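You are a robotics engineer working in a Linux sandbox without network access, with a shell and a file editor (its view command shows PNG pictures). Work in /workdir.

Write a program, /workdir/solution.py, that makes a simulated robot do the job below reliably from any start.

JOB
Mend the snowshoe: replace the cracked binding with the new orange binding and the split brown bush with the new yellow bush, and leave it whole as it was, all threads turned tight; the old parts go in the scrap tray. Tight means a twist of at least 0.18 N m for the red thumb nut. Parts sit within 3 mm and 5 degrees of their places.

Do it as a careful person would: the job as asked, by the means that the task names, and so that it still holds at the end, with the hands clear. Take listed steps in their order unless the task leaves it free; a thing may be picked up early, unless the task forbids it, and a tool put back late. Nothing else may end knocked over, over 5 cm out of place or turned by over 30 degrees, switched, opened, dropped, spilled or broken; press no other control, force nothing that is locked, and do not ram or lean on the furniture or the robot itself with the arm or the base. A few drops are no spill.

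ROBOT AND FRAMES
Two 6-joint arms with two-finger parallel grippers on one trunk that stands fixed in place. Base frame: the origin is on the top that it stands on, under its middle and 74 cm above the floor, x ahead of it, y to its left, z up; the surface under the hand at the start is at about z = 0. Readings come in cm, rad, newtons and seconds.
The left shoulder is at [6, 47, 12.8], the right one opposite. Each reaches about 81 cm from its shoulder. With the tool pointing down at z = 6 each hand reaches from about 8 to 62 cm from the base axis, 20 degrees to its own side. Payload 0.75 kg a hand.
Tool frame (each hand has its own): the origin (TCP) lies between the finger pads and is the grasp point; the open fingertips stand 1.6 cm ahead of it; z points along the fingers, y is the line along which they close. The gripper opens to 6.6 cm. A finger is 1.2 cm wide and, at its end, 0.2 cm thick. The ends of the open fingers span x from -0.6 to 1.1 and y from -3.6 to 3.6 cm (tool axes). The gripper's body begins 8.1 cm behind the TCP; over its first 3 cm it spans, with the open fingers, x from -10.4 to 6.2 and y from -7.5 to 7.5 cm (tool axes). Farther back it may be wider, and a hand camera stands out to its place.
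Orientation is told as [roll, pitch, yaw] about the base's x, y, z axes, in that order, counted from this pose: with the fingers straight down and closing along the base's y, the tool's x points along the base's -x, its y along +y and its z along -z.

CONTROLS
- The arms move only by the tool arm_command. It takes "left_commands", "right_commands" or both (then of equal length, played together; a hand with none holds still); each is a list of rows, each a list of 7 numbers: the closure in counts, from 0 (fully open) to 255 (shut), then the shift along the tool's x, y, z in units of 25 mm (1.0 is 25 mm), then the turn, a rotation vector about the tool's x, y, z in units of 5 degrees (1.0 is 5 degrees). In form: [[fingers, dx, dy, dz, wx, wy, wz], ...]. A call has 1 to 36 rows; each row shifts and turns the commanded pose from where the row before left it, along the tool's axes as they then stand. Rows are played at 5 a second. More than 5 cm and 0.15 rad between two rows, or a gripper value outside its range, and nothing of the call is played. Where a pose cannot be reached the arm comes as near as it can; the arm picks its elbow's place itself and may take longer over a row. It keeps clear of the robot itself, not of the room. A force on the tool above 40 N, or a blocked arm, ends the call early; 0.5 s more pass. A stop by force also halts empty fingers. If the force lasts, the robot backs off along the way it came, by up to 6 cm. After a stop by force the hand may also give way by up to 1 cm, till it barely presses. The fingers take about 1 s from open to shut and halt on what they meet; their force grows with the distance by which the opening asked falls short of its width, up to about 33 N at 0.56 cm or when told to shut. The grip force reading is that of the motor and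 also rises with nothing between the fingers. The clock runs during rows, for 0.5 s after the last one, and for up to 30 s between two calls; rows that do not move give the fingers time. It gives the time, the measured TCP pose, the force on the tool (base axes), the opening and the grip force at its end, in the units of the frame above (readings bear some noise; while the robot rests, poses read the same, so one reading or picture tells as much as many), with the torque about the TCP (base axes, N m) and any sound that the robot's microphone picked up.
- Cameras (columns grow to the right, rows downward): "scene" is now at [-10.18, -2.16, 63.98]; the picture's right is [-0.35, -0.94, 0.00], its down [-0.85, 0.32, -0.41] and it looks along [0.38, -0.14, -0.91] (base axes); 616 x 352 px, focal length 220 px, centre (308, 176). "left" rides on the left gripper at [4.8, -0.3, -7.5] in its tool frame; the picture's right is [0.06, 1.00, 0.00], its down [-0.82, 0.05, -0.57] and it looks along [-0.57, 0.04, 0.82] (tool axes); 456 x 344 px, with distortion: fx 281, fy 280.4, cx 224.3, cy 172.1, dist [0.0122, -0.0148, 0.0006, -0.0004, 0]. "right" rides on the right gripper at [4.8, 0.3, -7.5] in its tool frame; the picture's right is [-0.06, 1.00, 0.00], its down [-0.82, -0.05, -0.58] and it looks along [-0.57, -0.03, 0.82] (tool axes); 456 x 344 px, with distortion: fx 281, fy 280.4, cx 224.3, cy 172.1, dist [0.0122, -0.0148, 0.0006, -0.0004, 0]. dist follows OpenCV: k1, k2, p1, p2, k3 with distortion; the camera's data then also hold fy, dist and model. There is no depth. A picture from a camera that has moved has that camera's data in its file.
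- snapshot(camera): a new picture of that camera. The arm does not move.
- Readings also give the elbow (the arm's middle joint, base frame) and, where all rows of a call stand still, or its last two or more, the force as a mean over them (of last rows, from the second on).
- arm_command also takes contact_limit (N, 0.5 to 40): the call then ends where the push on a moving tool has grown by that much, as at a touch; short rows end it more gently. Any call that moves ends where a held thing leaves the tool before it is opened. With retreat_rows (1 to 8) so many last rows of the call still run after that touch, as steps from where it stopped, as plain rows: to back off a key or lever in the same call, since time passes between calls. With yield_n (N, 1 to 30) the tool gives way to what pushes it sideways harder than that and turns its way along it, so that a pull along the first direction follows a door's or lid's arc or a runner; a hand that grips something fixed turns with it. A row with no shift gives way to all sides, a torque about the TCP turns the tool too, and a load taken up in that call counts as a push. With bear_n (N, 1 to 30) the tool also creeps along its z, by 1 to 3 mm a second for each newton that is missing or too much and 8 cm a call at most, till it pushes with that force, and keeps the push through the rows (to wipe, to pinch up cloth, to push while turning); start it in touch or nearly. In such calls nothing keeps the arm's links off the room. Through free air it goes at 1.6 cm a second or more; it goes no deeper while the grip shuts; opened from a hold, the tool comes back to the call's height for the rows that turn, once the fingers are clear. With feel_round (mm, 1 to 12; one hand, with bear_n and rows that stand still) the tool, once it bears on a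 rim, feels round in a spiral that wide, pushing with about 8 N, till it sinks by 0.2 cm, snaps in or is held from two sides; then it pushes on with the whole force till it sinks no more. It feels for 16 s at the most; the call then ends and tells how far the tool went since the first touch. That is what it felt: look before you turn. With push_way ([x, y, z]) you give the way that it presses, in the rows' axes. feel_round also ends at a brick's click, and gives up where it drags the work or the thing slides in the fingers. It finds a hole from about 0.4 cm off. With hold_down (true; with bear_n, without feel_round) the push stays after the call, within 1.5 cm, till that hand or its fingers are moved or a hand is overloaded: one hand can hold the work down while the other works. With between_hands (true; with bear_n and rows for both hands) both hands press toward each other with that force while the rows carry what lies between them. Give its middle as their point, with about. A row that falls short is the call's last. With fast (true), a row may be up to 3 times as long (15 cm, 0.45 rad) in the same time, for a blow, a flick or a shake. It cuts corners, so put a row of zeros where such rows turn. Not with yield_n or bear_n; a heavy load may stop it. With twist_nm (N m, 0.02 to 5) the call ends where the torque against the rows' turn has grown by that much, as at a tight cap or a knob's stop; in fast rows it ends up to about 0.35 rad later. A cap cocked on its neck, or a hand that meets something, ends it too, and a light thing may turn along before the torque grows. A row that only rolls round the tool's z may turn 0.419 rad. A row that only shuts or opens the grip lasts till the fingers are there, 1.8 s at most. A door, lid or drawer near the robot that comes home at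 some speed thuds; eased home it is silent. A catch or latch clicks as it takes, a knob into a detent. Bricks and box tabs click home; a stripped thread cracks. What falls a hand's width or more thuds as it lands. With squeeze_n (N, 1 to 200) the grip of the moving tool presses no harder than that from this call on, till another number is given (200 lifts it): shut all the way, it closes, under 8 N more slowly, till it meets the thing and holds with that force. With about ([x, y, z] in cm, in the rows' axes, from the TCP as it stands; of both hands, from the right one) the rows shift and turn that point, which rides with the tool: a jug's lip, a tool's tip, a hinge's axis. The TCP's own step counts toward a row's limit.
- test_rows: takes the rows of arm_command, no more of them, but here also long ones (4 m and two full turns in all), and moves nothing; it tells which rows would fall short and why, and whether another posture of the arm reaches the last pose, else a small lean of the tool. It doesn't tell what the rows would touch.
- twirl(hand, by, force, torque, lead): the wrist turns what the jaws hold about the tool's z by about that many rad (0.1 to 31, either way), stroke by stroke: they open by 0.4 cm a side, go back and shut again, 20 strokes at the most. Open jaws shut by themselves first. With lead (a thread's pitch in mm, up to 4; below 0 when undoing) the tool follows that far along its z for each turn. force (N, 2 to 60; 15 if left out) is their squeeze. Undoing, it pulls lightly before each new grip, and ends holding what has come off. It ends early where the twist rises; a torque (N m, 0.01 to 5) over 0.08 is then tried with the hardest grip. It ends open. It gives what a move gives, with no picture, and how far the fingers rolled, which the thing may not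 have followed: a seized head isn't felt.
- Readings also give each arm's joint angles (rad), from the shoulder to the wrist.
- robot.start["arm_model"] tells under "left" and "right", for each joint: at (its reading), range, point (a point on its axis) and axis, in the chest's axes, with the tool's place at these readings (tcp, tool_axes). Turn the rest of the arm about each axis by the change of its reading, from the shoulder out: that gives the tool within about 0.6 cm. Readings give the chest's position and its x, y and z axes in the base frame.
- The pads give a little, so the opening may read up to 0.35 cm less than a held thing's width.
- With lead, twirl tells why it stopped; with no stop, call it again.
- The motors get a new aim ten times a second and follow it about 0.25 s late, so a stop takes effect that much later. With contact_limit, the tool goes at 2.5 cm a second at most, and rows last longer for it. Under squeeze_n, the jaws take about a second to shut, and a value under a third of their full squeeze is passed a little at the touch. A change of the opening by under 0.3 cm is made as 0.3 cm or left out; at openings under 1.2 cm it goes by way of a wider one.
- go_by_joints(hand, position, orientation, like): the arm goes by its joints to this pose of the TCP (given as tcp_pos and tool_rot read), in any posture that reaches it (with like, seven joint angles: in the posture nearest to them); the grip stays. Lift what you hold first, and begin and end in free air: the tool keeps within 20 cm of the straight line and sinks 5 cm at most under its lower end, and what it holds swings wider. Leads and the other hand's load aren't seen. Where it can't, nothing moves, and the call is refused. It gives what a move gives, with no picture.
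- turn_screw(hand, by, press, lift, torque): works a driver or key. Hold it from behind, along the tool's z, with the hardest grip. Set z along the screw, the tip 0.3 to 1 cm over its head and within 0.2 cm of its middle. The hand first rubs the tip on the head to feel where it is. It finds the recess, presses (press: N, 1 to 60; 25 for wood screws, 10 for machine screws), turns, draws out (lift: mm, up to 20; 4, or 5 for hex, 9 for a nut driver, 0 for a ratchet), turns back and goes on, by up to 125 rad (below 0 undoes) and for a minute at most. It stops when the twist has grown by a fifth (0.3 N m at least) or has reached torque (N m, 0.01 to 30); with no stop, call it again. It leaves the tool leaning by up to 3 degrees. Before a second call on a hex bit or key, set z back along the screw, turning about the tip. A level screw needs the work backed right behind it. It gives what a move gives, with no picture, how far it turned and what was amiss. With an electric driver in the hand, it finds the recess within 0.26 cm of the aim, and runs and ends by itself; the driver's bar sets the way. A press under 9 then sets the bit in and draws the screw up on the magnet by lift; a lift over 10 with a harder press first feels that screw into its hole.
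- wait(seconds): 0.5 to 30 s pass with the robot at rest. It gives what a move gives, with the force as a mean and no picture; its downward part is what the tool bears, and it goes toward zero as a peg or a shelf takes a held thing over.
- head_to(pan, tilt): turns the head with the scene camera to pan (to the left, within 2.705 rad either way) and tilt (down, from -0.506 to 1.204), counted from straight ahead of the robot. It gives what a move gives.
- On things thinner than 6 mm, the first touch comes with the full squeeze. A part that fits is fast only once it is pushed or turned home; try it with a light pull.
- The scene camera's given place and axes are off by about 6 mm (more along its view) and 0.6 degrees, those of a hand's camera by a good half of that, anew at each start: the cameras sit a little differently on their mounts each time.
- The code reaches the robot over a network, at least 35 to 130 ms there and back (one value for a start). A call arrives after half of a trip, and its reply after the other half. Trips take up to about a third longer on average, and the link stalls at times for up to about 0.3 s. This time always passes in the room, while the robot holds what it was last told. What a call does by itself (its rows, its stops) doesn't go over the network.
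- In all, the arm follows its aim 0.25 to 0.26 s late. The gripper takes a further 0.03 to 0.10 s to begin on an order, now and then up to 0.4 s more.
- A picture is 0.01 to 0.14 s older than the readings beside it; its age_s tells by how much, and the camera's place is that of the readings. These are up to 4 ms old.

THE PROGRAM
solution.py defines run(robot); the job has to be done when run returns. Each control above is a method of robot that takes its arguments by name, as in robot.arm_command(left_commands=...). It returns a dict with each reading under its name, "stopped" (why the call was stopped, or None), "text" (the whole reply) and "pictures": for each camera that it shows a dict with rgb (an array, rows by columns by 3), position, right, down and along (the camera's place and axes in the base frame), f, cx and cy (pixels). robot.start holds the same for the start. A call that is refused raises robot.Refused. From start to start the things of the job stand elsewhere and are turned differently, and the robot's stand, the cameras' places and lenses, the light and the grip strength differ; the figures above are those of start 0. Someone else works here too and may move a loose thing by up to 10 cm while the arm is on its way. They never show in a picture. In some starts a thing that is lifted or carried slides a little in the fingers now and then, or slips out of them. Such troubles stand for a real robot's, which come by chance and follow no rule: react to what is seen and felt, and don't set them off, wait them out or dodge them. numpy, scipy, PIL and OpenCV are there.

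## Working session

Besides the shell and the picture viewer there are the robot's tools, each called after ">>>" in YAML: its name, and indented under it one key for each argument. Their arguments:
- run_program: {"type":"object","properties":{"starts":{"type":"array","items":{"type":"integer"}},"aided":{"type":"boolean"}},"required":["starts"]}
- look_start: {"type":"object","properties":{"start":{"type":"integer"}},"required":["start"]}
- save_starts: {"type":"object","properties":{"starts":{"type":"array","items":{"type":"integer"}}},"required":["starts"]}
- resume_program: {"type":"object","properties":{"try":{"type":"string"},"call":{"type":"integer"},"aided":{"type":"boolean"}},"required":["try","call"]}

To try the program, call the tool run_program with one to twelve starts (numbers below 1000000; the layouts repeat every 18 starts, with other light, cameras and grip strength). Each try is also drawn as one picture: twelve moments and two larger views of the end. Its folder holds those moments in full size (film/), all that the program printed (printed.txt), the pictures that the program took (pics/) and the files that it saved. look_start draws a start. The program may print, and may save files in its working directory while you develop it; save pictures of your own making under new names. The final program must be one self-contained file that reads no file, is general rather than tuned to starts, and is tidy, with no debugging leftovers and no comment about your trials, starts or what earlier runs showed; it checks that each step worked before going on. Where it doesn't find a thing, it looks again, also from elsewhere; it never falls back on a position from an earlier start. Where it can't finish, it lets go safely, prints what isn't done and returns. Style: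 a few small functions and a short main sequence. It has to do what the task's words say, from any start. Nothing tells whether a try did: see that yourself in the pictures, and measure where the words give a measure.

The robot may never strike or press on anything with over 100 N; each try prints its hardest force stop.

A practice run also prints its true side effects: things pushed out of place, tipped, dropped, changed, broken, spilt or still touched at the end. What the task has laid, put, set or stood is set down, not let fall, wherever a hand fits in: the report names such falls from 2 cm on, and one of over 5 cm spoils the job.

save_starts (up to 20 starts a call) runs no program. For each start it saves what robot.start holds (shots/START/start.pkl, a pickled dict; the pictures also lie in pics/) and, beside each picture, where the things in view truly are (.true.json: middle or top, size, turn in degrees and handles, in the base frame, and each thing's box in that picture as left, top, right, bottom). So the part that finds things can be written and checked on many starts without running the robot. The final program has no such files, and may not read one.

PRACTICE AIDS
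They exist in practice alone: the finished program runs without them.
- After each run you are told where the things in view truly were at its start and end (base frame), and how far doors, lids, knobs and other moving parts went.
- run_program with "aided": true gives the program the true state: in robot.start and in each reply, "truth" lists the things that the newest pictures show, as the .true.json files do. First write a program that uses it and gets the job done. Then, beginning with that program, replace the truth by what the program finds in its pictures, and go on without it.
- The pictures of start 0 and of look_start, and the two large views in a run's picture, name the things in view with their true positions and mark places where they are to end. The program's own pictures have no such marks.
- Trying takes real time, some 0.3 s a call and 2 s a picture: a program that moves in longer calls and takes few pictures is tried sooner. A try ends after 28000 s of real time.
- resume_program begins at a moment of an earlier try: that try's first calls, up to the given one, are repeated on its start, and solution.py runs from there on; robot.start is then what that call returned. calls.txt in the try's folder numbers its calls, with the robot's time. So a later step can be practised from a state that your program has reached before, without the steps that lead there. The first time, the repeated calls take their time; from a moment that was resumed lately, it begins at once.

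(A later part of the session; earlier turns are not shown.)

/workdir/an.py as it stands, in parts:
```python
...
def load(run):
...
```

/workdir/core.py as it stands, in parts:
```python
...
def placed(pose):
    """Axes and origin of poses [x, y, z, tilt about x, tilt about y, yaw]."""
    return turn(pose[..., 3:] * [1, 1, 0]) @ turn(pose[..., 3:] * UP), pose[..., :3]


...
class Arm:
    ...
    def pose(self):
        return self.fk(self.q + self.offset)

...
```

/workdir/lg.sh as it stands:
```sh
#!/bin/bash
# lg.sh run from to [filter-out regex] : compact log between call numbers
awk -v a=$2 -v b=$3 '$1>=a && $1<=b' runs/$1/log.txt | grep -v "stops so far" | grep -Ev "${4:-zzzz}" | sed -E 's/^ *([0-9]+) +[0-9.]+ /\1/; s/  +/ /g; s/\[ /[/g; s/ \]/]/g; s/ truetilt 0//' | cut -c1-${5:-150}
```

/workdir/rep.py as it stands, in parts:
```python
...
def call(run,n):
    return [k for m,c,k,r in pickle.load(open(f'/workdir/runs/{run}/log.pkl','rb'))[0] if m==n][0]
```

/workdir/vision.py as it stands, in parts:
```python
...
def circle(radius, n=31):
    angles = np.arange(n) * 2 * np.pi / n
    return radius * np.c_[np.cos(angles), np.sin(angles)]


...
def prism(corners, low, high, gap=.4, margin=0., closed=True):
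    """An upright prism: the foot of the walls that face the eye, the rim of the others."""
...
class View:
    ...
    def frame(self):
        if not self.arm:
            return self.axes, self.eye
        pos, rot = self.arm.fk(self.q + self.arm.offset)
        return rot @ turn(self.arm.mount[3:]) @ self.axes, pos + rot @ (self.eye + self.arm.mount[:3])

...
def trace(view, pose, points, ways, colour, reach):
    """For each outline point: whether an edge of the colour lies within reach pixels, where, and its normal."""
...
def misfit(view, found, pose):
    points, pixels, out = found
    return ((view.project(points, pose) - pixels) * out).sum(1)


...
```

View /workdir/tmp.png

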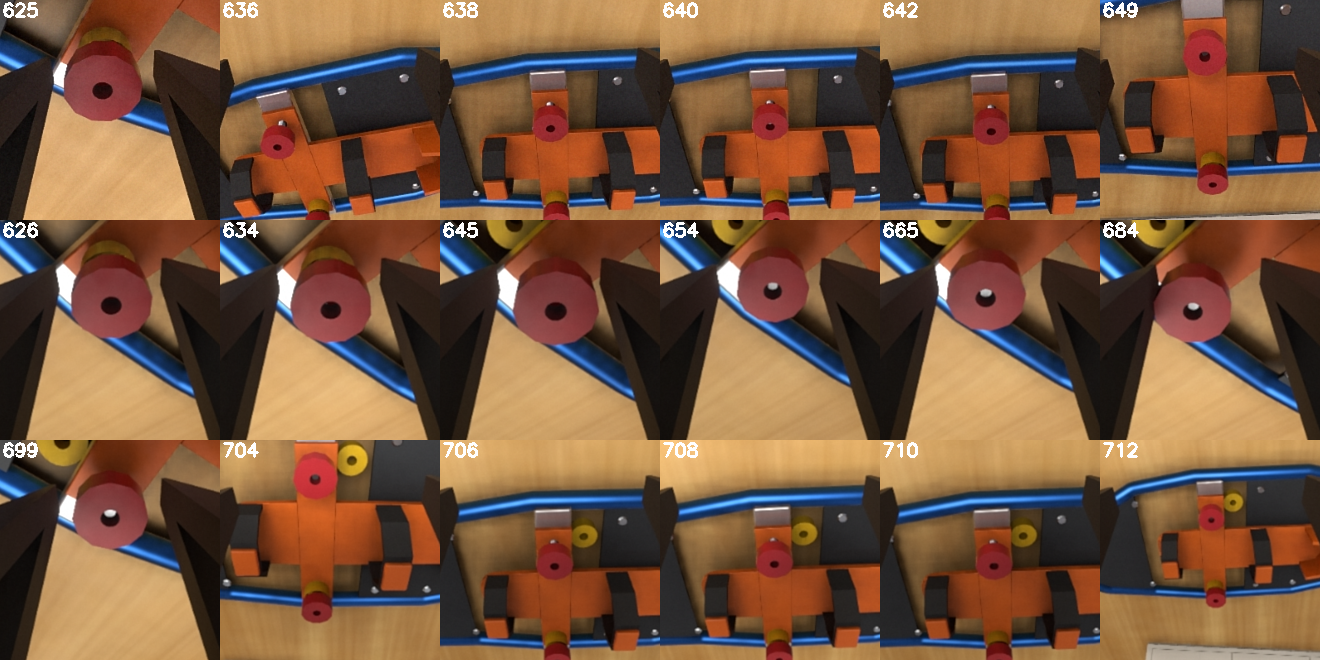

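```bash
cd /workdir && for r in 038 039 040 042; do echo "=== $r"; cat runs/${r}_start222/solution.py | cut -c1-220 | head -30; head -c 1500 runs/${r}_start222/printed.txt; done; ./lg.sh 037_start222 535 556 zzz 170;  ./lg.sh 031_start114 540 558 zzz 170
```

```text
=== 038
import sys; sys.path.insert(0,'/workdir')
from rep import *
def run(robot):
    rows=call('037_start222',553)['right_commands']
    for row in rows[:10]:
        say(robot.arm_command(right_commands=[row]))
        robot.snapshot(camera='right')
993.7 [44.61, -19.87, 5.34] 2.52 3.6 None ('yellow bu', [44.3, -19.6, 3.1], -87.0) ('new yello', [32.7, -20.1, 3.1], 150.0) ('red thumb', [44.3, -19.6, 4.7], -68.0) ('red thumb', [32.7, -20.1, 4.4], 161.0) ('blue snow', [38.3, -15.2, 2.5], -87.0)
994.6 [44.63, -19.91, 5.32] 2.14 3.6 None ('yellow bu', [44.3, -19.6, 3.1], -87.0) ('new yello', [32.7, -20.1, 3.1], 150.0) ('red thumb', [44.3, -19.6, 4.7], -68.0) ('red thumb', [32.7, -20.1, 4.4], 161.0) ('blue snow', [38.3, -15.2, 2.5], -87.0)
995.6 [44.66, -19.96, 5.3] 1.751 3.6 None ('yellow bu', [44.3, -19.6, 3.1], -87.0) ('new yello', [32.7, -20.1, 3.1], 150.0) ('red thumb', [44.3, -19.6, 4.7], -68.0) ('red thumb', [32.7, -20.1, 4.4], 161.0) ('blue snow', [38.3, -15.2, 2.5], -87.0)
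996.6 [44.61, -19.87, 5.29] 1.358 3.6 None ('yellow bu', [44.3, -19.6, 3.1], -87.0) ('new yello', [32.7, -20.1, 3.1], 150.0) ('red thumb', [44.3, -19.6, 4.7], -68.0) ('red thumb', [32.7, -20.1, 4.4], 161.0) ('blue snow', [38.3, -15.2, 2.5], -87.0)
997.4 [44.6, -19.89, 5.3] 0.976 3.6 None ('yellow bu', [44.3, -19.6, 3.1], -87.0) ('new yello', [32.7, -20.1, 3.1], 150.0) ('red thumb', [44.3, -19.6, 4.7], -68.0) ('red thumb', [32.7, -20.1, 4.4], 161.0) ('blue snow', [38.3, -15.2, 2.5], -87.0)
998.3 [44.59, -19.91, 5.29] 0.59 3.6 None ('yellow bu', [44.3, -19.6, 3.1], -87.0) ('new yello', [32.7, -20.1, 3.1], 150.0) ('red thumb', [44.3, -19.6, 4.7], -68.0) ('red thumb', [32.7, -20.1, 4.4], 161.0) ('blue snow', [38.3, -15.2, 2.5], -87.0)
999.1 [44.64, -19.=== 039
import sys; sys.path.insert(0,'/workdir')
from rep import *
def run(robot):
    rows=np.array(call('037_start222',553)['right_commands'])
    for i in range(120):
        r=robot.arm_command(right_commands=(rows*[1,1,1,1,1,1,(-1)**i]).tolist())
        if i<2 or i%30==29 or r['stopped']: print(i,end=' ');say(r)
        if r['stopped']: break
0 996.7 [44.64, -19.89, 5.28] -2.901 3.6 None ('yellow bu', [44.3, -19.6, 3.1], -87.0) ('red thumb', [44.3, -19.6, 4.7], -68.0) ('red thumb', [32.7, -20.1, 4.4], 161.0) ('blue snow', [38.3, -15.2, 2.5], -87.0)
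1 1000.5 [44.61, -19.91, 5.24] 2.892 3.6 None ('yellow bu', [44.3, -19.6, 3.1], -87.0) ('red thumb', [44.3, -19.6, 4.7], -68.0) ('red thumb', [32.7, -20.1, 4.4], 161.0) ('blue snow', [38.3, -15.2, 2.5], -87.0)
23 1081.5 [44.58, -19.97, 5.16] -1.18 3.63 time_s: 1081.5
left_tcp_pos: [37.72, 2.62, 2.99]
left_tool_rot: [0.005, 0.014, 1.604]
left_contact_force: [1.3 ('yellow bu', [45.5, -13.3, 2.4], -165.0) ('red thumb', [43.8, -19.8, 4.7], -69.0) ('red thumb', [32.2, -20.0, 4.4], 160.0) ('blue snow', [37.9, -15.3, 2.5], -89.0)
=== 040
import sys; sys.path.insert(0,'/workdir')
from rep import *
def run(robot):
    rows=np.array(call('037_start222',553)['right_commands'])
    def rolls(name,c,n):
        rows[:,0]=c
        for i in range(n):
            r=robot.arm_command(right_commands=(rows*[1,1,1,1,1,1,(-1)**i]).tolist())
            if i in(0,n-1) or r['stopped']: print(name,i,end=' ');say(r)
            if r['stopped']: raise SystemExit
    def lift(c,d):
        robot.arm_command(right_commands=[[c,0,0,-d/2.5/4,0,0,0]]*4+[[c,0,0,0,0,0,0]]*3)
    try:
        for i in range(6): r=robot.wait(seconds=30)
        say(r)
        lift(80,0);rolls('wide',80,100)
        lift(115,1.6);rolls('high',115,100)
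        lift(115,-1.6);rolls('low',115,100)
    except SystemExit: pass
1176.3 [44.72, -19.83, 5.4] 2.897 3.6 None ('yellow bu', [44.3, -19.6, 3.1], -87.0) ('red thumb', [44.3, -19.6, 4.7], -68.0) ('red thumb', [32.7, -20.1, 4.4], 162.0) ('blue snow', [38.3, -15.2, 2.5], -87.0)
wide 0 1182.3 [44.66, -19.93, 5.22] -2.894 4.5 None ('yellow bu', [44.3, -19.6, 3.1], -87.0) ('red thumb', [44.3, -19.6, 4.7], -68.0) ('red thumb', [32.7, -20.1, 4.4], 162.0) ('blue snow', [38.3, -15.2, 2.5], -87.0)
wide 99 1556.4 [44.6, -20.02, 5.03] 2.892 4.5 None ('yellow bu', [44.6, -20.5, 3.7], -77.0) ('red thumb', [44.4, -19.6, 4.7], -54.0) ('red thumb', [32.8, -20.2, 4.4], 162.0) ('blue snow', [38.4, -15.3, 2.5], -87.0)
high 0 1562.1 [44.49, -20.19, 5.74] -2.894 3.63 None ('yellow bu', [44.7, -20.4, 3.7], -77.0) ('red thumb', [44.5, -19.5, 4.7], -54.0) ('red thumb', [33.0, -20.1, 4.4], 163.0) ('blue snow', [38.5, -15.2, 2.5], -87.0)
high 99 1937.0 [44.45, -20.1, 5.77] 2.892 3.6 None ('yellow bu', [44.6, -20.2, 3.7], -77.0) ('red thumb', [44.4, -19.3, 4.7], -54.0) ('red thumb', [32.8, -19.9, 4.4], 163.0) ('blue snow', [38.3, -15.0, 2.5], -87.0)
low 0 1942.8 [44.66, -19.96, 5.21] -2.894 3.6 None ('yellow bu', [44.6, -20.2, 3.7], -77.0) ('red thumb', [44.4, -19.3, 4.7], -54.0) ('red thumb', [32.8, -19.9, 4.4], 163.0) ('blue snow', [38.3, -15.0, 2.5], -87.0)
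low 99 2317.0 [44.55, -20.03, 5.03] 2.896 3.6 None ('yellow bu', [44.6, -20.2, 3.7], -77.0) ('red thumb', [44.4, -19.3, 4.7], -54.0) ('red thumb', [32.8, -19.9, 4.4], 164.0) ('blue snow', [38.3, -15.0, 2.5], -87.0)
=== 042
import sys; sys.path.insert(0,'/workdir')
from rep import *
def run(robot):
    rows=np.array(call('037_start222',553)['right_commands'])
    def rolls(name,c,n):
        rows[:,0]=c;last=None
        for i in range(n):
            r=robot.arm_command(right_commands=(rows*[1,1,1,1,1,1,(-1)**i]).tolist())
            b=[x for x in tr(r,'yellow') if x[0][0]=='y'];b=np.r_[b[0][1],b[0][2]] if b else last
            jump=last is not None and (abs(b-last)>[.15,.15,.15,1.5]).any();last=b
            if i in(0,n-1) or r['stopped'] or jump: print(name,i,r['time_s'],r['right_tcp_pos'],r['stopped'],b,tr(r,'blue')[0][1:])
            if r['stopped'] or abs(b[2]-3.1)>.2: raise SystemExit
    def lift(c,d):
        robot.arm_command(right_commands=[[c,0,0,-d/2.5/8,0,0,0]]*8+[[c,0,0,0,0,0,0]]*3)
    try:
        lift(115,7);rolls('far',115,260)
        lift(115,-6.1);rolls('high',115,260)
        lift(115,-.9);rolls('low',115,260)
    except SystemExit: pass
far 0 999.5 [44.58, -19.76, 10.7] None [ 44.3 -19.6   3.1 -87. ] ([38.3, -15.2, 2.5], -87.0)
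far 4 1014.5 [44.62, -19.63, 10.81] None [ 44.6 -20.5   3.8 -77. ] ([38.4, -15.3, 2.5], -87.0)
535 roll r [44.78 -19.35 5.76] tilt[0.4 0.] q5=2.90 e=[1 2 7 3 3 2] Fz=3.6 Tz=0.04 gap=2.48
537 roll r [44.51 -19.39 5.15] tilt[-0.5 -0.3] q5=-2.89 e=[0 -9 3 -2 2 -10] Fz=0.9 Tz=-0.04 gap=3.56
538 fit nut 0.87 [44.76 -19.37 4.] [0. 0. 1.7] err [7.6 3.3 -1.5]
539 mv r [44.86 -19.32 5.6] tilt[0.2 -0.1] q5=-2.89 e=[-2 -39 -8 -1 4 -8] Fz=-9.0 Tz=-0.04 gap=3.56 miss [1. 0.6 -0.5]
541 shut r [44.89 -19.31 5.62] tilt[0.3 -0.] q5=-2.88 e=[0 -17 -3 -1 3 -9] Fz=-0.3 Tz=-0.01 gap=2.39
542 mv r [44.9 -19.31 5.63] tilt[0.3 -0.] q5=-2.88 e=[1 3 8 -1 -7 -8] Fz=14.6 Tz=-0.09 gap=2.39 miss [0.1 -0. 1.1]
543 roll r [45.05 -19.21 5.5] tilt[0.8 0.1] q5=2.89 e=[-1 2 6 3 5 5] Fz=3.1 Tz=0.08 gap=2.36
545 roll r [44.81 -19.3 5.09] tilt[0. -0.] q5=-2.90 e=[0 -4 0 -3 3 -3] Fz=3.7 Tz=-0.05 gap=3.66
546 fit nut 0.73 [45. -19.33 3.89] [0. 0. 1.7] err [8. 2.7 -1.6]
547 mv r [45.1 -19.27 5.55] tilt[0.3 0.1] q5=-2.90 e=[-2 -38 -9 -2 6 -2] Fz=-8.7 Tz=0.09 gap=3.66 miss [1. 0.6 0.]
549 shut r [45.21 -19.29 5.65] tilt[0.3 0.2] q5=-2.89 e=[2 -18 1 -2 -1 -4] Fz=0.1 Tz=0.01 gap=2.33
550 mv r [45.21 -19.29 5.66] tilt[0.4 0.3] q5=-2.89 e=[2 5 5 -1 -4 -4] Fz=8.8 Tz=0.04 gap=2.33 miss [0. -0. 1.1]
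551 roll r [45.25 -19.13 5.52] tilt[0.7 0.3] q5=2.90 e=[-1 2 5 1 3 5] Fz=5.5 Tz=0.02 gap=2.33
553 !! stopped in row 6 (right hand): the force on the tool passed its limit at 294 N (the readings are from after the stop); the commanded pose is now the measured one
553 roll r [41.84 -21.36 5.22] tilt[-8.4 -5.6] q5=1.50 e=[0 0 0 0 0 0] Fz=-5.4 Tz=0.03 gap=6.6
554 fit nut 0.00 [45. -19.33 3.89] [0. 0. 1.7] err [28. 14.7 -0.6]
554 raised Missed('the nut is not between the fingers')
554 put_aside right
555 screw_on nut
555 find right nut
556 mv r [41.74 -21.32 12.54] tilt[-7.3 -4.9] q5=1.51 e=[-2 -25 -8 0 2 1] Fz=-10.0 Tz=0.06 gap=4.5 miss [0.1 0.9 15.4]
540 roll r [44.01 -19.57 5.65] tilt[-0. -0.4] q5=2.89 e=[0 3 5 2 -3 9] Fz=5.4 Tz=0.02 gap=2.48
542 roll r [43.97 -19.61 5.3] tilt[-0.4 -0.8] q5=-2.89 e=[0 -5 6 3 -4 -10] Fz=3.3 Tz=-0.03 gap=3.59
543 fit nut 0.89 [44.01 -19.53 4.01] [0. 0. 0.4] err [8.1 2.7 0.6]
544 mv r [44.02 -19.5 5.74] tilt[0.2 0.2] q5=-2.90 e=[-2 -36 4 2 -2 -2] Fz=-0.6 Tz=0.02 gap=3.59 miss [0.1 0.3 0.7]
545 shut r [44.1 -19.57 5.75] tilt[0.2 0.1] q5=-2.90 e=[0 -37 6 4 -3 -1] Fz=0.4 Tz=-0.06 gap=2.41
546 mv r [44.1 -19.58 5.77] tilt[0.2 0.2] q5=-2.90 e=[1 4 7 2 -6 0] Fz=7.9 Tz=-0.07 gap=2.41 miss [0. -0.1 1.2]
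547 roll r [44.13 -19.54 5.67] tilt[0.3 0.2] q5=2.89 e=[-1 2 6 4 -3 8] Fz=5.0 Tz=0.11 gap=2.41
549 roll r [44.06 -19.53 5.35] tilt[-0.1 0.] q5=-2.89 e=[-1 -5 7 2 -5 -8] Fz=2.3 Tz=-0.03 gap=3.59
550 fit nut 0.93 [44.08 -19.53 3.92] [0. 0. 0.4] err [7.8 2.7 0.7]
551 shut r [44.09 -19.6 5.36] tilt[-0.1 0.] q5=-2.90 e=[1 -4 6 2 -4 -3] Fz=5.1 Tz=-0.1 gap=2.37
552 mv r [44.09 -19.6 5.36] tilt[-0.1 0.] q5=-2.90 e=[1 4 7 2 -7 -3] Fz=7.6 Tz=-0.02 gap=2.37 miss [0. 0. 1.]
553 roll r [44.07 -19.61 5.26] tilt[-0.2 -0.1] q5=2.90 e=[0 2 7 3 -7 3] Fz=5.1 Tz=0.05 gap=2.33
555 roll r [44.1 -19.61 4.93] tilt[-0.5 -0.] q5=-2.90 e=[2 -6 7 -1 -3 -4] Fz=4.7 Tz=-0.02 gap=3.63
556 fit nut 0.82 [44.53 -19.83 3.87] [0. 0. 0.4] 
557 mv r [44.55 -19.84 5.62] tilt[0.1 -0.1] q5=-2.90 e=[-2 -37 -9 -1 3 -2] Fz=-8.6 Tz=-0.01 gap=3.63 miss [0.2 -0.1 1.]
558 shut r [44.6 -19.86 5.66] tilt[0.2 -0.2] q5=-2.90 e=[-2 -38 -7 1 1 -1] Fz=-3.6 Tz=0.03 gap=2.29
```

```bash
cd /workdir && cat > bj3.py <<'EOF'
"""jump rate of seated bushes by their turn against the binding, modulo a period"""
import glob,pickle,sys,numpy as np,collections
D=[]
for pre in sys.argv[1:]:
  for f in sorted(glob.glob(f'runs/{pre}*/log.pkl')):
    try: log=pickle.load(open(f,'rb'))[0];n,c,k,r=log[1]
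    except Exception: continue
    last={}
    for n,c,k,r in log:
        tr=r.get('truth');tr=tr if isinstance(tr,list) or tr is None else tr['things']
        if not tr or 'time_s' not in r: continue
        s=[t for t in tr if t['name']=='orange binding' and abs(t['centre'][2]-4.7)<.1]
        nuts=[t['centre'] for t in tr if 'nut' in t['name'] and abs(t['centre'][2]-4.4)<.16]
        for t in tr:
            if s and 'yellow bush' in t['name'] and 'centre' in t:
                free=abs(t['centre'][2]-3.1)<.15 and not any(np.linalg.norm(np.subtract(x,t['centre'])[:2])<1 for x in nuts)
                free&=np.linalg.norm(np.subtract(r['right_tcp_pos'],t['centre']))>5
                rel=int(t['yaw']-s[0]['yaw']+180)%360-180
                if free and t['name'] in last and n-last[t['name']][2]<5:
                    a,t0,_=last[t['name']];D.append((a,r['time_s']-t0,abs((rel-a+180)%360-180)>3))
                if free: last[t['name']]=(rel,r['time_s'],n)
                else: last.pop(t['name'],None)
D=np.array(D,float);a,t,j=D.T
print(t.sum(),j.sum())
for m in range(-10,10): k=(a+10)%20-10==m;print(m,int(t[k].sum()),int(j[k].sum()),end=' | ')
print()
o=abs((a+90)%180-90)>5
for N in range(6,40):
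    z=np.exp(1j*N*np.radians(a[o]));print(N,round((z.real*j[o]).sum()/j[o].sum()-(z.real*t[o]).sum()/t[o].sum(),2),end='; ')
EOF
python3 bj3.py 02 03 04
python3 - <<'EOF'
import cv2,numpy as np
a=cv2.imread('/workdir/runs/046_start269/pics/520_right.png')[80:170,195:285];b=cv2.imread('/workdir/runs/046_start262/pics/532_right.png')[65:155,185:275];c=cv2.imread('/workdir/runs/046_start269/pics/527_right.png')[95:185,178:268]
cv2.imwrite('/workdir/tmp.png',cv2.resize(np.hstack([a,b,c]),None,fx=5,fy=5,interpolation=cv2.INTER_CUBIC))
EOF
```

```text
49162.5 45.0
-10 250 3 | -9 579 0 | -8 2587 0 | -7 2982 0 | -6 968 0 | -5 190 0 | -4 2237 0 | -3 5879 0 | -2 4124 1 | -1 1352 7 | 0 2928 15 | 1 726 5 | 2 675 10 | 3 2678 2 | 4 5435 1 | 5 2174 0 | 6 2260 0 | 7 1809 1 | 8 4552 0 | 9 4769 0 | 
6 -0.34; 7 -0.34; 8 0.18; 9 0.1; 10 0.06; 11 -0.07; 12 -0.21; 13 0.51; 14 0.14; 15 -0.06; 16 -0.02; 17 0.05; 18 0.45; 19 -0.28; 20 -0.05; 21 0.03; 22 0.01; 23 0.08; 24 -0.38; 25 -0.17; 26 -0.28; 27 0.1; 28 0.35; 29 -0.55; 30 -0.32; 31 0.27; 32 0.03; 33 0.11; 34 -0.3; 35 0.37; 36 0.73; 37 -0.05; 38 -0.02; 39 -0.21; 
```

View /workdir/tmp.png

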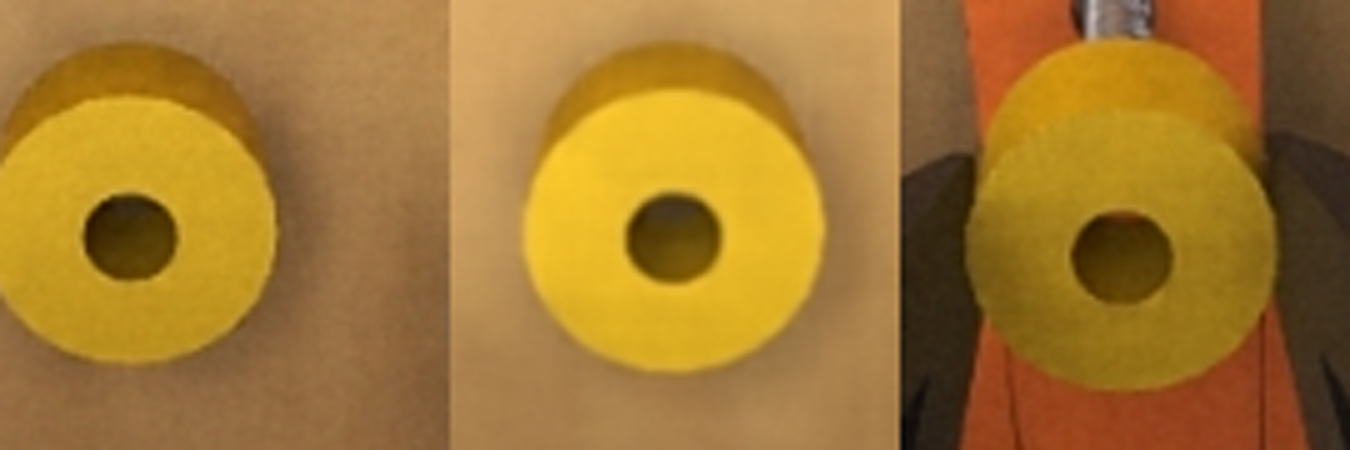

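```bash
cd /workdir; cat lv.py; cat > fac.py <<'EOF'
from lv import *
import glob,sys
def rim(view,pose,n=144):
    rot,o=placed(pose);eye=(view.frame()[1]-o)@rot
    pts,ways=prism(circle(1.1,n),0,1.2)(eye)
    good,px,out=trace(view,pose,pts,ways,'yellow',2)
    m=-misfit(view,(pts,px,out),pose);good&=abs(m)<1.2
    return np.arctan2(pts[good,1],pts[good,0])+pose[5],m[good]
EOF
```

```text
"""Rebuilds the logged views of a dev run: lv(run) -> list of (n, view, name, pose, share, shoe pose, truth)."""
import pickle,json,glob,os
from vt import *
from job import Bench
def lv(run,want=None):
    log,views=pickle.load(open(f'runs/{run}/log.pkl','rb'))
    model=pickle.load(open(sorted(glob.glob(f'runs/{run}/ck*.pkl'))[0],'rb'))[2]
    st=dict(log[0][3],arm_model=model);out=[]
    st.setdefault('chest position',[0,0,12.8])
    files=sorted((int(os.path.basename(f).split('_')[0]),f[:-4]) for f in glob.glob(f'runs/{run}/pics/*.png'))
    files=dict(zip([n for n,name,k,r in log if name=='snapshot'][::-1],[f for _,f in files][::-1]))
    for n,side,q,gap,offset,mount,name,pose,share,shoe,truth in views:
        if want and not want(n,name): continue
        a=Arm(Fake(st),side);a.q,a.gap,a.offset,a.mount=q,gap,offset,mount
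        f=files[n]
        p=json.load(open(f+'.json'));p['rgb']=cv2.imread(f+'.png')[...,::-1].copy()
        out.append((n,View(p,a),name,pose,share,shoe,truth))
    return out
def bench_things():
    b=Bench(Fake(pickle.load(open(glob.glob('shots/*/start.pkl')[0],'rb'))));return {t.name:t for t in b.things}
```

```bash
cd /workdir && cat >> fac.py <<'EOF'
if __name__=='__main__':
  H=[];rows=[]
  for d in sorted(glob.glob('runs/045*')):
    for n,v,name,pose,share,shoe,truth in lv(d.split('/')[1],lambda n,name:name in('new bush','sound bush')):
        t=[t for t in truth if t['name']==('new yellow bush' if name=='new bush' else 'yellow bush')]
        dist=np.linalg.norm(v.frame()[1]-pose[:3])
        if not t or share<.4 or dist>14: continue
        a,m=rim(v,pose);a=a-np.radians(t[0]['yaw'])
        if len(a)<60: continue
        B=np.c_[np.ones(len(a)),*[f(k*a) for k in(1,2,3) for f in(np.cos,np.sin)]];m=m-B@np.linalg.lstsq(B,m,rcond=None)[0]
        H.append([2*(m*np.exp(1j*k*a)).mean() for k in range(66)]);rows.append((d[-3:],n,name,round(dist,1),len(a),round(m.std(),2)))
  H=np.array(H);print(len(H))
  print(*[f'{k}:{abs(H[:,k].mean()):.3f}/{abs(H[:,k]).mean():.3f}' for k in range(8,66)])
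  k=abs(H.mean(0))[8:].argmax()+8
  for r,h in zip(rows,H[:,k]): print(k,*r,f'{abs(h):.2f} {np.degrees(np.angle(h))/k:.1f}')
EOF
python3 fac.py
```

```text
43
8:0.012/0.054 9:0.002/0.051 10:0.015/0.053 11:0.006/0.041 12:0.008/0.040 13:0.013/0.039 14:0.011/0.039 15:0.016/0.045 16:0.004/0.038 17:0.004/0.035 18:0.005/0.041 19:0.002/0.034 20:0.007/0.039 21:0.009/0.032 22:0.010/0.035 23:0.006/0.031 24:0.060/0.068 25:0.002/0.036 26:0.015/0.046 27:0.003/0.031 28:0.002/0.034 29:0.005/0.028 30:0.008/0.033 31:0.003/0.032 32:0.007/0.028 33:0.006/0.026 34:0.005/0.026 35:0.002/0.026 36:0.004/0.027 37:0.007/0.030 38:0.003/0.024 39:0.003/0.028 40:0.003/0.023 41:0.002/0.029 42:0.005/0.023 43:0.004/0.024 44:0.001/0.024 45:0.003/0.023 46:0.001/0.023 47:0.004/0.026 48:0.005/0.023 49:0.003/0.026 50:0.006/0.027 51:0.003/0.024 52:0.003/0.023 53:0.003/0.022 54:0.003/0.020 55:0.006/0.023 56:0.005/0.022 57:0.004/0.024 58:0.004/0.021 59:0.002/0.023 60:0.003/0.023 61:0.008/0.029 62:0.004/0.025 63:0.003/0.018 64:0.010/0.029 65:0.003/0.023
24 256 205 sound bush 12.5 143 0.18 0.06 -0.2
24 256 319 sound bush 12.5 134 0.18 0.07 -0.3
24 256 326 sound bush 11.1 81 0.25 0.08 1.5
24 256 331 sound bush 11.1 67 0.26 0.06 -1.2
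24 256 461 new bush 12.5 136 0.16 0.05 -1.0
24 256 468 new bush 11.2 77 0.18 0.08 -0.4
24 256 473 new bush 11.2 78 0.15 0.08 0.3
24 256 488 new bush 12.4 108 0.14 0.02 0.7
24 256 699 new bush 12.4 133 0.17 0.07 -0.1
24 256 706 new bush 11.1 81 0.17 0.09 1.3
24 256 710 new bush 11.0 84 0.17 0.09 0.7
24 257 202 sound bush 12.5 144 0.17 0.09 -1.4
24 257 342 sound bush 12.5 141 0.18 0.07 -0.5
24 257 350 sound bush 11.1 81 0.21 0.02 -2.5
24 257 354 sound bush 11.1 62 0.18 0.03 -3.9
24 257 496 new bush 12.6 136 0.14 0.04 -0.4
24 257 503 new bush 11.1 88 0.15 0.06 0.2
24 257 508 new bush 11.1 93 0.14 0.06 -1.3
24 257 722 sound bush 12.4 138 0.15 0.07 -1.0
24 257 730 sound bush 11.2 78 0.19 0.03 0.2
24 257 734 sound bush 11.1 69 0.19 0.01 1.3
24 259 223 sound bush 11.3 144 0.16 0.03 -0.6
24 259 330 sound bush 11.4 144 0.16 0.08 1.8
24 259 337 sound bush 10.0 85 0.17 0.08 -0.5
24 259 343 sound bush 9.9 74 0.18 0.07 -1.0
24 259 475 new bush 11.4 140 0.17 0.10 -0.3
24 259 484 new bush 10.0 92 0.22 0.13 0.0
24 259 490 new bush 9.8 91 0.15 0.13 0.5
24 259 505 new bush 11.0 113 0.17 0.07 0.6
24 259 716 new bush 11.2 130 0.2 0.13 -0.3
24 259 723 new bush 9.9 93 0.19 0.12 0.3
24 259 727 new bush 9.8 99 0.16 0.08 0.1
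24 260 201 sound bush 11.8 144 0.2 0.06 0.3
24 260 337 sound bush 11.9 144 0.18 0.06 -0.4
24 260 345 sound bush 10.6 69 0.19 0.04 -5.5
24 260 349 sound bush 10.5 69 0.23 0.13 0.4
24 260 364 sound bush 11.8 85 0.21 0.04 1.0
24 260 487 new bush 11.9 134 0.16 0.07 -0.3
24 260 495 new bush 10.5 86 0.16 0.03 1.1
24 260 499 new bush 10.4 87 0.16 0.03 3.0
24 260 737 sound bush 11.6 134 0.17 0.06 0.5
24 260 745 sound bush 10.6 75 0.22 0.06 4.8
24 260 750 sound bush 10.5 63 0.27 0.11 0.7
```

```bash
cd /workdir; nproc; cat > toy.py <<'EOF'
"""my own toy model: a ring of boxes resting on a ring of boxes round a stud"""
import mujoco,numpy as np,sys
def ring(n,ri,ro,z0,z1,extra=''):
    return ''.join(f'<geom type="box" size="{(ro-ri)/2} {ro*np.tan(np.pi/n)} {(z1-z0)/2}" pos="{(ro+ri)/2*np.cos(a)} {(ro+ri)/2*np.sin(a)} {(z0+z1)/2}" euler="0 0 {np.degrees(a)}" {extra}/>' for a in np.arange(n)*2*np.pi/n)
def model(n=18,m=18):
    return mujoco.MjModel.from_xml_string(f'''<mujoco><option timestep="0.002" cone="elliptic" impratio="10" integrator="implicitfast"/><default><geom solref="0.005 1"/></default><worldbody>
<body name="ear">{ring(m,.0035,.01,.02,.025)}<geom type="box" size=".07 .0035 .0025" pos="-.057 .0105 .0225"/><geom type="box" size=".07 .0035 .0025" pos="-.057 -.0105 .0225"/>
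<geom type="box" size=".05 .007 .0025" pos="-.057 0 .0225"/><geom type="cylinder" size=".003 .014" pos="0 0 .033"/></body>
<body name="bush" pos="0 0 .025"><freejoint/>{ring(n,.0035,.011,0,.012)}</body></worldbody></mujoco>''')
if __name__=='__main__':
    M=model();D=mujoco.MjData(M);rng=np.random.default_rng(0)
    for yaw in [0,.1,.3,.6,1,1.5,2,2.5,3,4,5,7,9,9.5,10]:
        bad=0;worst=0
        for i in range(3000):
            tilt=10**rng.uniform(-6,-2.5)*rng.normal(size=2)
            q=np.zeros(4);mujoco.mju_euler2Quat(q,np.r_[tilt,np.radians(yaw+.05*rng.normal())],'xyz')
            D.qpos[:]=np.r_[rng.uniform(-3e-4,3e-4,2),.025-10**rng.uniform(-6,-4.3),q];mujoco.mj_kinematics(M,D);mujoco.mj_collision(M,D)
            d=D.contact.dist.min() if D.ncon else 0;bad+=d<-5e-4;worst=min(worst,d)
        print(yaw,bad,round(worst*1e3,2),end=' | ')
EOF
time python3 toy.py
```

```text
2
0 0 -0.14 | 0.1 0 -0.12 | 0.3 0 -0.14 | 0.6 0 -0.1 | 1 0 -0.12 | 1.5 0 -0.13 | 2 0 -0.13 | 2.5 0 -0.13 | 3 0 -0.15 | 4 0 -0.13 | 5 0 -0.12 | 7 0 -0.12 | 9 0 -0.13 | 9.5 0 -0.14 | 10 0 -0.13 | 
real	0m5.155s
user	0m5.244s
sys	0m0.012s
```

```bash
cd /workdir && cat > toy.py <<'EOF'
"""my own toy model: a ring of wedges resting on a ring of wedges round a stud"""
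import mujoco,numpy as np,sys
def ring(name,n,ri,ro,z0,z1):
    A=G=''
    for k in range(n):
        v=[(r*np.cos(a),r*np.sin(a),z) for r in(ri,ro) for a in(2*np.pi*k/n,2*np.pi*(k+1)/n) for z in(z0,z1)]
        A+=f'<mesh name="{name}{k}" vertex="{" ".join(f"{x:.6f}" for p in v for x in p)}"/>';G+=f'<geom type="mesh" mesh="{name}{k}"/>'
    return A,G
def model(n=18,m=18,nut=None):
    a,g=ring('e',m,.0036,.011,.02,.025);b,h=ring('b',n,.0036,.011,0,.012);c,i=ring('n',12,.0032,.008,.037+(nut or 0),.05) if nut else('','')
    return mujoco.MjModel.from_xml_string(f'''<mujoco><option timestep="0.002" cone="elliptic" impratio="10" integrator="implicitfast"><flag multiccd="enable"/></option><default><geom solref="0.005 1"/></default><asset>{a}{b}{c}</asset><worldbody>
<body name="ear">{g}{i}<geom type="cylinder" size=".003 .014" pos="0 0 .033"/></body>
<body name="bush" pos="0 0 .025"><freejoint/>{h}</body></worldbody></mujoco>''')
if __name__=='__main__':
    M=model();D=mujoco.MjData(M);rng=np.random.default_rng(0)
    for yaw in [0,.1,.3,.6,1,1.5,2,2.5,3,4,5,7,9,9.5,10]:
        bad=0;worst=0
        for i in range(10000):
            tilt=10**rng.uniform(-7,-3)*rng.normal(size=2)
            q=np.zeros(4);mujoco.mju_euler2Quat(q,np.r_[tilt,np.radians(yaw+.05*rng.normal())],'xyz')
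            D.qpos[:]=np.r_[rng.uniform(-3e-4,3e-4,2),.025-10**rng.uniform(-6.5,-4.3),q];mujoco.mj_kinematics(M,D);mujoco.mj_collision(M,D)
            d=D.contact.dist.min() if D.ncon else 0;bad+=d<-5e-4;worst=min(worst,d)
        print(yaw,bad,round(worst*1e3,2),end=' | ')
EOF
time python3 toy.py
```

```text
0 0 -0.08 | 0.1 0 -0.07 | 0.3 0 -0.07 | 0.6 0 -0.07 | 1 0 -0.08 | 1.5 0 -0.07 | 2 0 -0.07 | 2.5 0 -0.07 | 3 0 -0.07 | 4 0 -0.08 | 5 0 -0.07 | 7 0 -0.08 | 9 0 -0.07 | 9.5 0 -0.07 | 10 0 -0.07 | 
real	0m14.655s
user	0m14.730s
sys	0m0.024s
```

```bash
cd /workdir && cat runs/041_start234/solution.py | cut -c1-200; cat exp.py | cut -c1-200 | head -50; for s in 232 234 235 236 238 239 240 242; do echo $s; cut -c1-400 runs/041_start$s/printed.txt | head -12; done
```

```text
import sys; sys.path.insert(0,'/workdir')
import dev,jolt
def run(robot): dev.go(robot,last=6,extra=jolt.extra)
from core import *
from devtools import *
def az(a,p): return np.arctan2(p[1]-a.shoulder[1],p[0]-a.shoulder[0])
def at(p,z): return np.array([p[0],p[1],z],float)
def near(ts,p): return min(ts,key=lambda t:np.linalg.norm(np.array(t['centre'][:2])-p[:2]))
def over(a,p,z,R,step=3):
    a.move(at(p,z),R,step);show(a,' mv',at(p,z))
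def land(a,p,z,R):
    a.move(at(p,z),R,.8);show(a,' ld',at(p,z));a.centre(at(p,z));show(a,' ct',at(p,z))
def lift(a,z,step=.6):
    p,R=a.pose;a.move(at(p,z),R,step,learn=False);show(a,' up',at(p,z))
def unscrew(a,p):
    R=facing(az(a,p));over(a,p,11,R);p=np.array(near(truth(a,'nut','shoe'),p)['centre'])
    a.jaws(100);a.roll(2.9);R=facing(az(a,p)-2.9);land(a,p,5.55,R)
    for i in range(8):
        a.jaws(255);a.roll(-2.9);show(a,'stroke')
        if i==7:break
        a.jaws(115);a.roll(2.9)
        if i in(2,4):land(a,p,5.6+.1*i,R)
    lift(a,9);truth(a,'nut','shoe');a.roll(0)
def put(a,p,z,high=9):
    R=facing(az(a,p));over(a,p,high,R);a.move(at(p,z),R,.8,learn=False);show(a,' put',at(p,z));a.jaws(70);truth(a,'nut','bush','bind');lift(a,high,1.5)
def pull(a,p,yaw):
    R=facing(yaw);over(a,p,9,R);p=np.array(near(truth(a,'bush'),p)['centre']);a.jaws(100);land(a,p,4.25,R);a.jaws(255);show(a,'grip')
    for z in (4.6,5.0,5.6,6.5,9):
        a.move(at(p,z),R,.3,learn=False);show(a,' pull',at(p,z));truth(a,'bush','shoe')
def resume(robot,run,name):
    n,state=restore(run,name);robot=Log(robot,n)
    for a in state:
        if hasattr(a,'robot'):a.robot=robot
    return robot,state
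def park(a):
    way=a.way.copy();way[1]=0
    a.play([a.aim+a.lead(a.q,way)*[0,1,0,0,0,0]-a.lead(a.q,a.way)*[0,1,0,0,0,0]],0);a.way=way
def named(a,name,cam=None):
    return [t for t in truth(a,name,cam=cam)][0]
def down(a,p,z,R,step=.3):
    a.move(at(p,z),R,step,learn=False);show(a,' dn',at(p,z))
def pick(a,name,p,z,high=9):
    R=facing(az(a,p));over(a,p,high,R);p=np.array(near(truth(a,name),p)['centre']);a.jaws(80);land(a,p,z,R);a.jaws(255);show(a,'grip');lift(a,high,1.5)
def align(a,name,S,z,R):
    p=np.array(S,float)
    for i in range(2):
        a.move(at(p,z),R,.8);park(a);a.centre(at(p,z));show(a,' al',at(p,z));c=np.array(near(truth(a,name),S)['centre']);p=a.pose[0]+S-c
    a.centre(at(p,z));return p,a.pose[0][2]-c[2]
232
pin+move 0
pin+still 0
free+move 0
done 987 2870.6 0@0 1@43 2@177 3@243 4@286 5@319
234
pin+move 0
pin+still 1 1147yel0.1/-3
free+move 0
done 964 2920.7 0@0 1@39 2@170 3@234 4@277 5@310
235
pin+move 1 769yel0.1/12new0.1/6
pin+still 0
free+move 0
done 983 2902.9 0@0 1@39 2@173 3@237 4@278 5@311
236
pin+move 0
pin+still 1 1005yel0.1/-3
free+move 0
done 963 2905.6 0@0 1@39 2@170 3@233 4@276 5@309
238
Trying again: the new bush is not under the hand.
pin+move 0
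pin+still 0
free+move 0
done 968 2845.0 0@0 1@39 2@173 3@223 4@246 5@282
239
Trying again: the sound bush sits askew in the fingers.
pin+move 0
pin+still 0
free+move 0
done 998 2906.7 0@0 1@41 2@173 3@236 4@276 5@309
240
pin+move 1 725yel0.0/-31
pin+still 0
free+move 0
done 977 2874.2 0@0 1@43 2@175 3@241 4@283 5@316
242
Trying again: the cracked binding slipped out.
Trying again: the cracked binding is not under the hand.
pin+move 1 772yel0.1/5
pin+still 1 2631yel0.1/-8
free+move 0
done 1011 2940.0 0@0 1@39 2@178 3@244 4@308 5@344
```

```bash
cd /workdir && cat > toy2.py <<'EOF'
from toy import *
M=model();D=mujoco.MjData(M);rng=np.random.default_rng(0)
for yaw in [0,1,2,5]:
    ev=[]
    for i in range(12):
        mujoco.mj_resetData(M,D);y=np.radians(yaw+rng.uniform(-.5,.5));a=rng.uniform(0,7)
        D.qpos[:]=np.r_[5.5e-4*np.cos(a),5.5e-4*np.sin(a),.025,np.cos(y/2),0,0,np.sin(y/2)]
        for k in range(20000):
            if k%10==0: M.opt.gravity[:]=[0,0,-9.81]+.3*rng.normal(size=3)
            mujoco.mj_step(M,D)
            if D.ncon and D.contact.dist.min()<-5e-4: c=D.contact.dist.argmin();ev.append((k,round(1e3*D.contact.dist[c],1),D.contact.geom[c].tolist()));break
    print(yaw,ev,flush=True)
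EOF
time timeout 560 python3 toy2.py
```

```text
0 []
1 []
2 []
5 []
real	2m1.215s
user	2m1.292s
sys	0m0.012s
```

```bash
cd /workdir && rm toy.py toy2.py; cat > bj4.py <<'EOF'
"""every change of a seated bush, with the height of the nut above it"""
import glob,pickle,sys,numpy as np,collections
T=collections.Counter();J=collections.Counter()
for pre in sys.argv[1:]:
  for f in sorted(glob.glob(f'runs/{pre}*/log.pkl')):
    try: log=pickle.load(open(f,'rb'))[0];n,c,k,r=log[1]
    except Exception: continue
    last={};ev=[]
    for n,c,k,r in log:
        tr=r.get('truth');tr=tr if isinstance(tr,list) or tr is None else tr['things']
        if not tr or 'time_s' not in r: continue
        s=[t for t in tr if t['name']=='orange binding' and abs(t['centre'][2]-4.7)<.1]
        for t in tr:
            if s and 'yellow bush' in t['name'] and 'centre' in t:
                nut=[x['centre'][2] for x in tr if 'nut' in x['name'] and x['centre'][2]<5.2 and np.linalg.norm(np.subtract(x['centre'],t['centre'])[:2])<1]
                rel=int(t['yaw']-s[0]['yaw']+180)%360-180
                near=np.linalg.norm(np.subtract(r['right_tcp_pos'],t['centre']))<4;shut=near and r['right_finger_gap']<2.7
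                if t['name'] in last and n-last[t['name']][2]<12:
                    a,t0,_,nz,sh=last[t['name']];jump=abs((rel-a+180)%360-180)>3
                    if nz or not(sh or shut):
                        key=('band' if (a+1)%20<4 else 'clear',nz[0] if nz else 0);T[key]+=r['time_s']-t0;J[key]+=jump
                    if jump and nz: ev.append(f"{t['name'][0]}{n}:{a}>{rel} z{nz[0]}{'S' if sh or shut else ''}")
                if abs(t['centre'][2]-3.1)<.15: last[t['name']]=(rel,r['time_s'],n,nut,shut)
                else: last.pop(t['name'],None)
    if ev: print(f.split('/')[1].replace('_start',':'),*ev[:5],end=' | ')
print()
for k in sorted(T): print(k,int(T[k]),J[k],end='; ')
EOF
python3 bj4.py 02 03 04
```

```text
023:13 n461:-151>-161 z4.6S | 032:156 n423:142>127 z5.0 | 034:216 n412:63>75 z5.0 | 037:222 y553:0>-150 z4.7 | 037:231 y578:-26>-38 z4.6S | 043:114 y549:1>5 z5.0 | 043:230 y618:-13>-18 z4.6S | 043:245 y578:-20>17 z4.9S | 043:249 n508:33>29 z4.7S | 045:256 y427:14>10 z4.6S | 045:260 n566:145>128 z4.9S | 
('band', 0) 6075 42; ('band', 4.4) 4563 0; ('band', 4.5) 536 0; ('band', 4.6) 684 0; ('band', 4.7) 572 1; ('band', 4.8) 564 0; ('band', 4.9) 630 1; ('band', 5.0) 1708 2; ('band', 5.1) 40 0; ('clear', 0) 43039 13; ('clear', 4.4) 17393 0; ('clear', 4.5) 1968 0; ('clear', 4.6) 2168 4; ('clear', 4.7) 2021 1; ('clear', 4.8) 1816 0; ('clear', 4.9) 2094 1; ('clear', 5.0) 5427 1; ('clear', 5.1) 191 0; 
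```

```bash
cd /workdir; cat rep.py; head -3 runs/042_start222/calls.txt; python3 - <<'EOF'
import pickle
log=pickle.load(open('runs/037_start222/log.pkl','rb'))[0]
for n,c,k,r in log[549:554]: print(n,c,str(k)[:150])
EOF
cat > bed.py <<'EOF'
from rep import *
rows=np.array(call('037_start222',553)['right_commands'])[:8]
def cmd(robot,rows,**k): return robot.arm_command(right_commands=np.array(rows,float).tolist(),**k)
def rolls(robot,name,n):
    last=None;t0=None
    for i in range(n):
        r=cmd(robot,np.tile(np.r_[rows,rows*[1,1,1,1,1,1,-1]],(2,1)));t0=t0 or r['time_s']-7
        b=[x for x in tr(r,'yellow') if x[0][0]=='y'];b=np.r_[b[0][1],b[0][2]] if b else last
        jump=last is not None and (abs(b-last)>[.15,.15,.15,1.5]).any();last=b
        if i in(0,n-1) or r['stopped'] or jump: print(name,round(r['time_s']-t0),bool(r['stopped']),b,*[x[1:] for x in tr(r,'red')],tr(r,'blue')[0][1:])
        if r['stopped'] or abs(b[2]-3.1)>.2 or jump: return True
def lift(robot,c,d,side=0): return cmd(robot,[[c,0,side/2.5/8,-d/2.5/8,0,0,0]]*8+[[c,0,0,0,0,0,0]]*3)
def turn_nut(robot,deg):
    cmd(robot,[[255,0,0,0,0,0,0]]);n=int(abs(deg)/20)+1;cmd(robot,[[255,0,0,0,0,0,deg/5/n]]*n);cmd(robot,[[115,0,0,0,0,0,0]]);cmd(robot,[[115,0,0,0,0,0,-deg/5/n]]*n)
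EOF
cat > solution.py <<'EOF'
import sys; sys.path.insert(0,'/workdir')
from bed import *
def run(robot):
    turn_nut(robot,-68)
    lift(robot,115,7);rolls(robot,'nut turned',80)
EOF
```

```text
import pickle,numpy as np
def tr(r,*names):
    t=r['truth'];t=t if isinstance(t,list) else t['things']
    return [(x['name'][:9],x.get('centre'),x.get('yaw')) for x in t if any(n in x['name'] for n in names)]
def say(r): print(r['time_s'],r['right_tcp_pos'],r['right_joint angles'][6],r['right_finger_gap'],r['stopped'] and r['text'][:110],*tr(r,'yellow','nut','blue'))
def call(run,n):
    return [k for m,c,k,r in pickle.load(open(f'/workdir/runs/{run}/log.pkl','rb'))[0] if m==n][0]
1 1.8 s arm_command
2 3.6 s arm_command
3 4.8 s head_to
550 arm_command {'right_commands': [[255, -0.0840739, -0.0002157, 0.4288657, -0.0559675, -0.2427835, -0.012332], [255, 0.0005194, -0.0022639, 0.0397534, 0.0004882, -1
551 arm_command {'right_commands': [[255, -0.0, -0.0, 0.0, -0.0, -0.0, 2.2909444], [255, 0.0, 0.0, 0.0, -0.0, -0.0, 2.2909444], [255, -0.0, -0.0, 0.0, 0.0, 0.0, 2.290
552 arm_command {'right_commands': [[115, 0.0, 0.0, 0.0, 0.0, 0.0, 0.0]], 'squeeze_n': 200}
553 arm_command {'right_commands': [[115, 0.0, -0.0, 0.0, 0.0, 0.0, -4.4308736], [115, 0.0, -0.0, -0.0, -0.0, 0.0, -4.4308736], [115, 0.0, 0.0, 0.0, -0.0, -0.0, -4.43
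554 snapshot {'camera': 'right'}
```

>>> resume_program:
  try: "037_start222"
  call: 552
  aided: true

```text
start 222: the program ran to its end; ended at 1028 s after 9 calls; force stops 0; side effects: snowshoe is still touched; picture: runs/047_start222/film.png
truly, at the start (base frame, cm): orange binding middle [40.2, -52.9, 2.7], turned 40.0 degrees; yellow bush middle [42.8, -19.5, 3.1], turned -90.0 degrees; new yellow bush middle [11.0, -30.5, 0.6], turned -154.0 degrees; red thumb nut middle [42.8, -19.5, 4.4], turned -90.0 degrees; red thumb nut middle [31.2, -19.5, 4.4], turned -90.0 degrees; cracked binding middle [37.0, -16.0, 4.7], turned -90.0 degrees; scrap tray top [33.6, 22.6, 0.4], turned -94.0 degrees; scrap tray middle [33.6, 22.6, 1.8], turned -94.0 degrees; blue snowshoe middle [37.0, -14.9, 2.5], turned -90.0 degrees
truly, at the end (base frame, cm): orange binding middle [38.3, -16.3, 4.7], turned -88.0 degrees; yellow bush middle [44.1, -19.8, 3.1], turned -103.0 degrees; red thumb nut middle [44.1, -19.7, 4.7], turned -12.0 degrees; red thumb nut middle [32.5, -20.1, 4.4], turned 161.0 degrees; cracked binding middle [33.7, 22.6, 3.1], turned 175.0 degrees; split brown bush middle [38.6, 16.2, 1.0], turned 176.0 degrees; scrap tray top [33.6, 22.5, 0.4], turned -94.0 degrees; blue snowshoe middle [38.1, -15.3, 2.5], turned -88.0 degrees; scrap tray middle [33.6, 22.5, 1.8], turned -94.0 degrees; snowshoe leaflet middle [68.6, -14.8, 13.3], turned -92.0 degrees
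nut turned 7 False [ 44.3 -19.6   3.1 -87. ] ([44.3, -19.6, 4.7], -1.0) ([32.7, -20.1, 4.4], 161.0) ([38.3, -15.2, 2.5], -87.0)
nut turned 28 False [  44.1  -19.8    3.1 -103. ] ([44.1, -19.7, 4.7], -12.0) ([32.5, -20.1, 4.4], 161.0) ([38.1, -15.3, 2.5], -88.0)
```

```bash
cd /workdir; cat > solution.py <<'EOF'
import sys; sys.path.insert(0,'/workdir')
from bed import *
def run(robot):
    robot.arm_command(left_commands=[[80,0,0,-.15,0,0,0]]*8)
    lift(robot,115,7)
    if rolls(robot,'no pin',80): return
    robot.arm_command(left_commands=[[80,0,0,.1,0,0,0]]*12)
    rolls(robot,'pin again',80)
EOF
```

```text
(no output)
```

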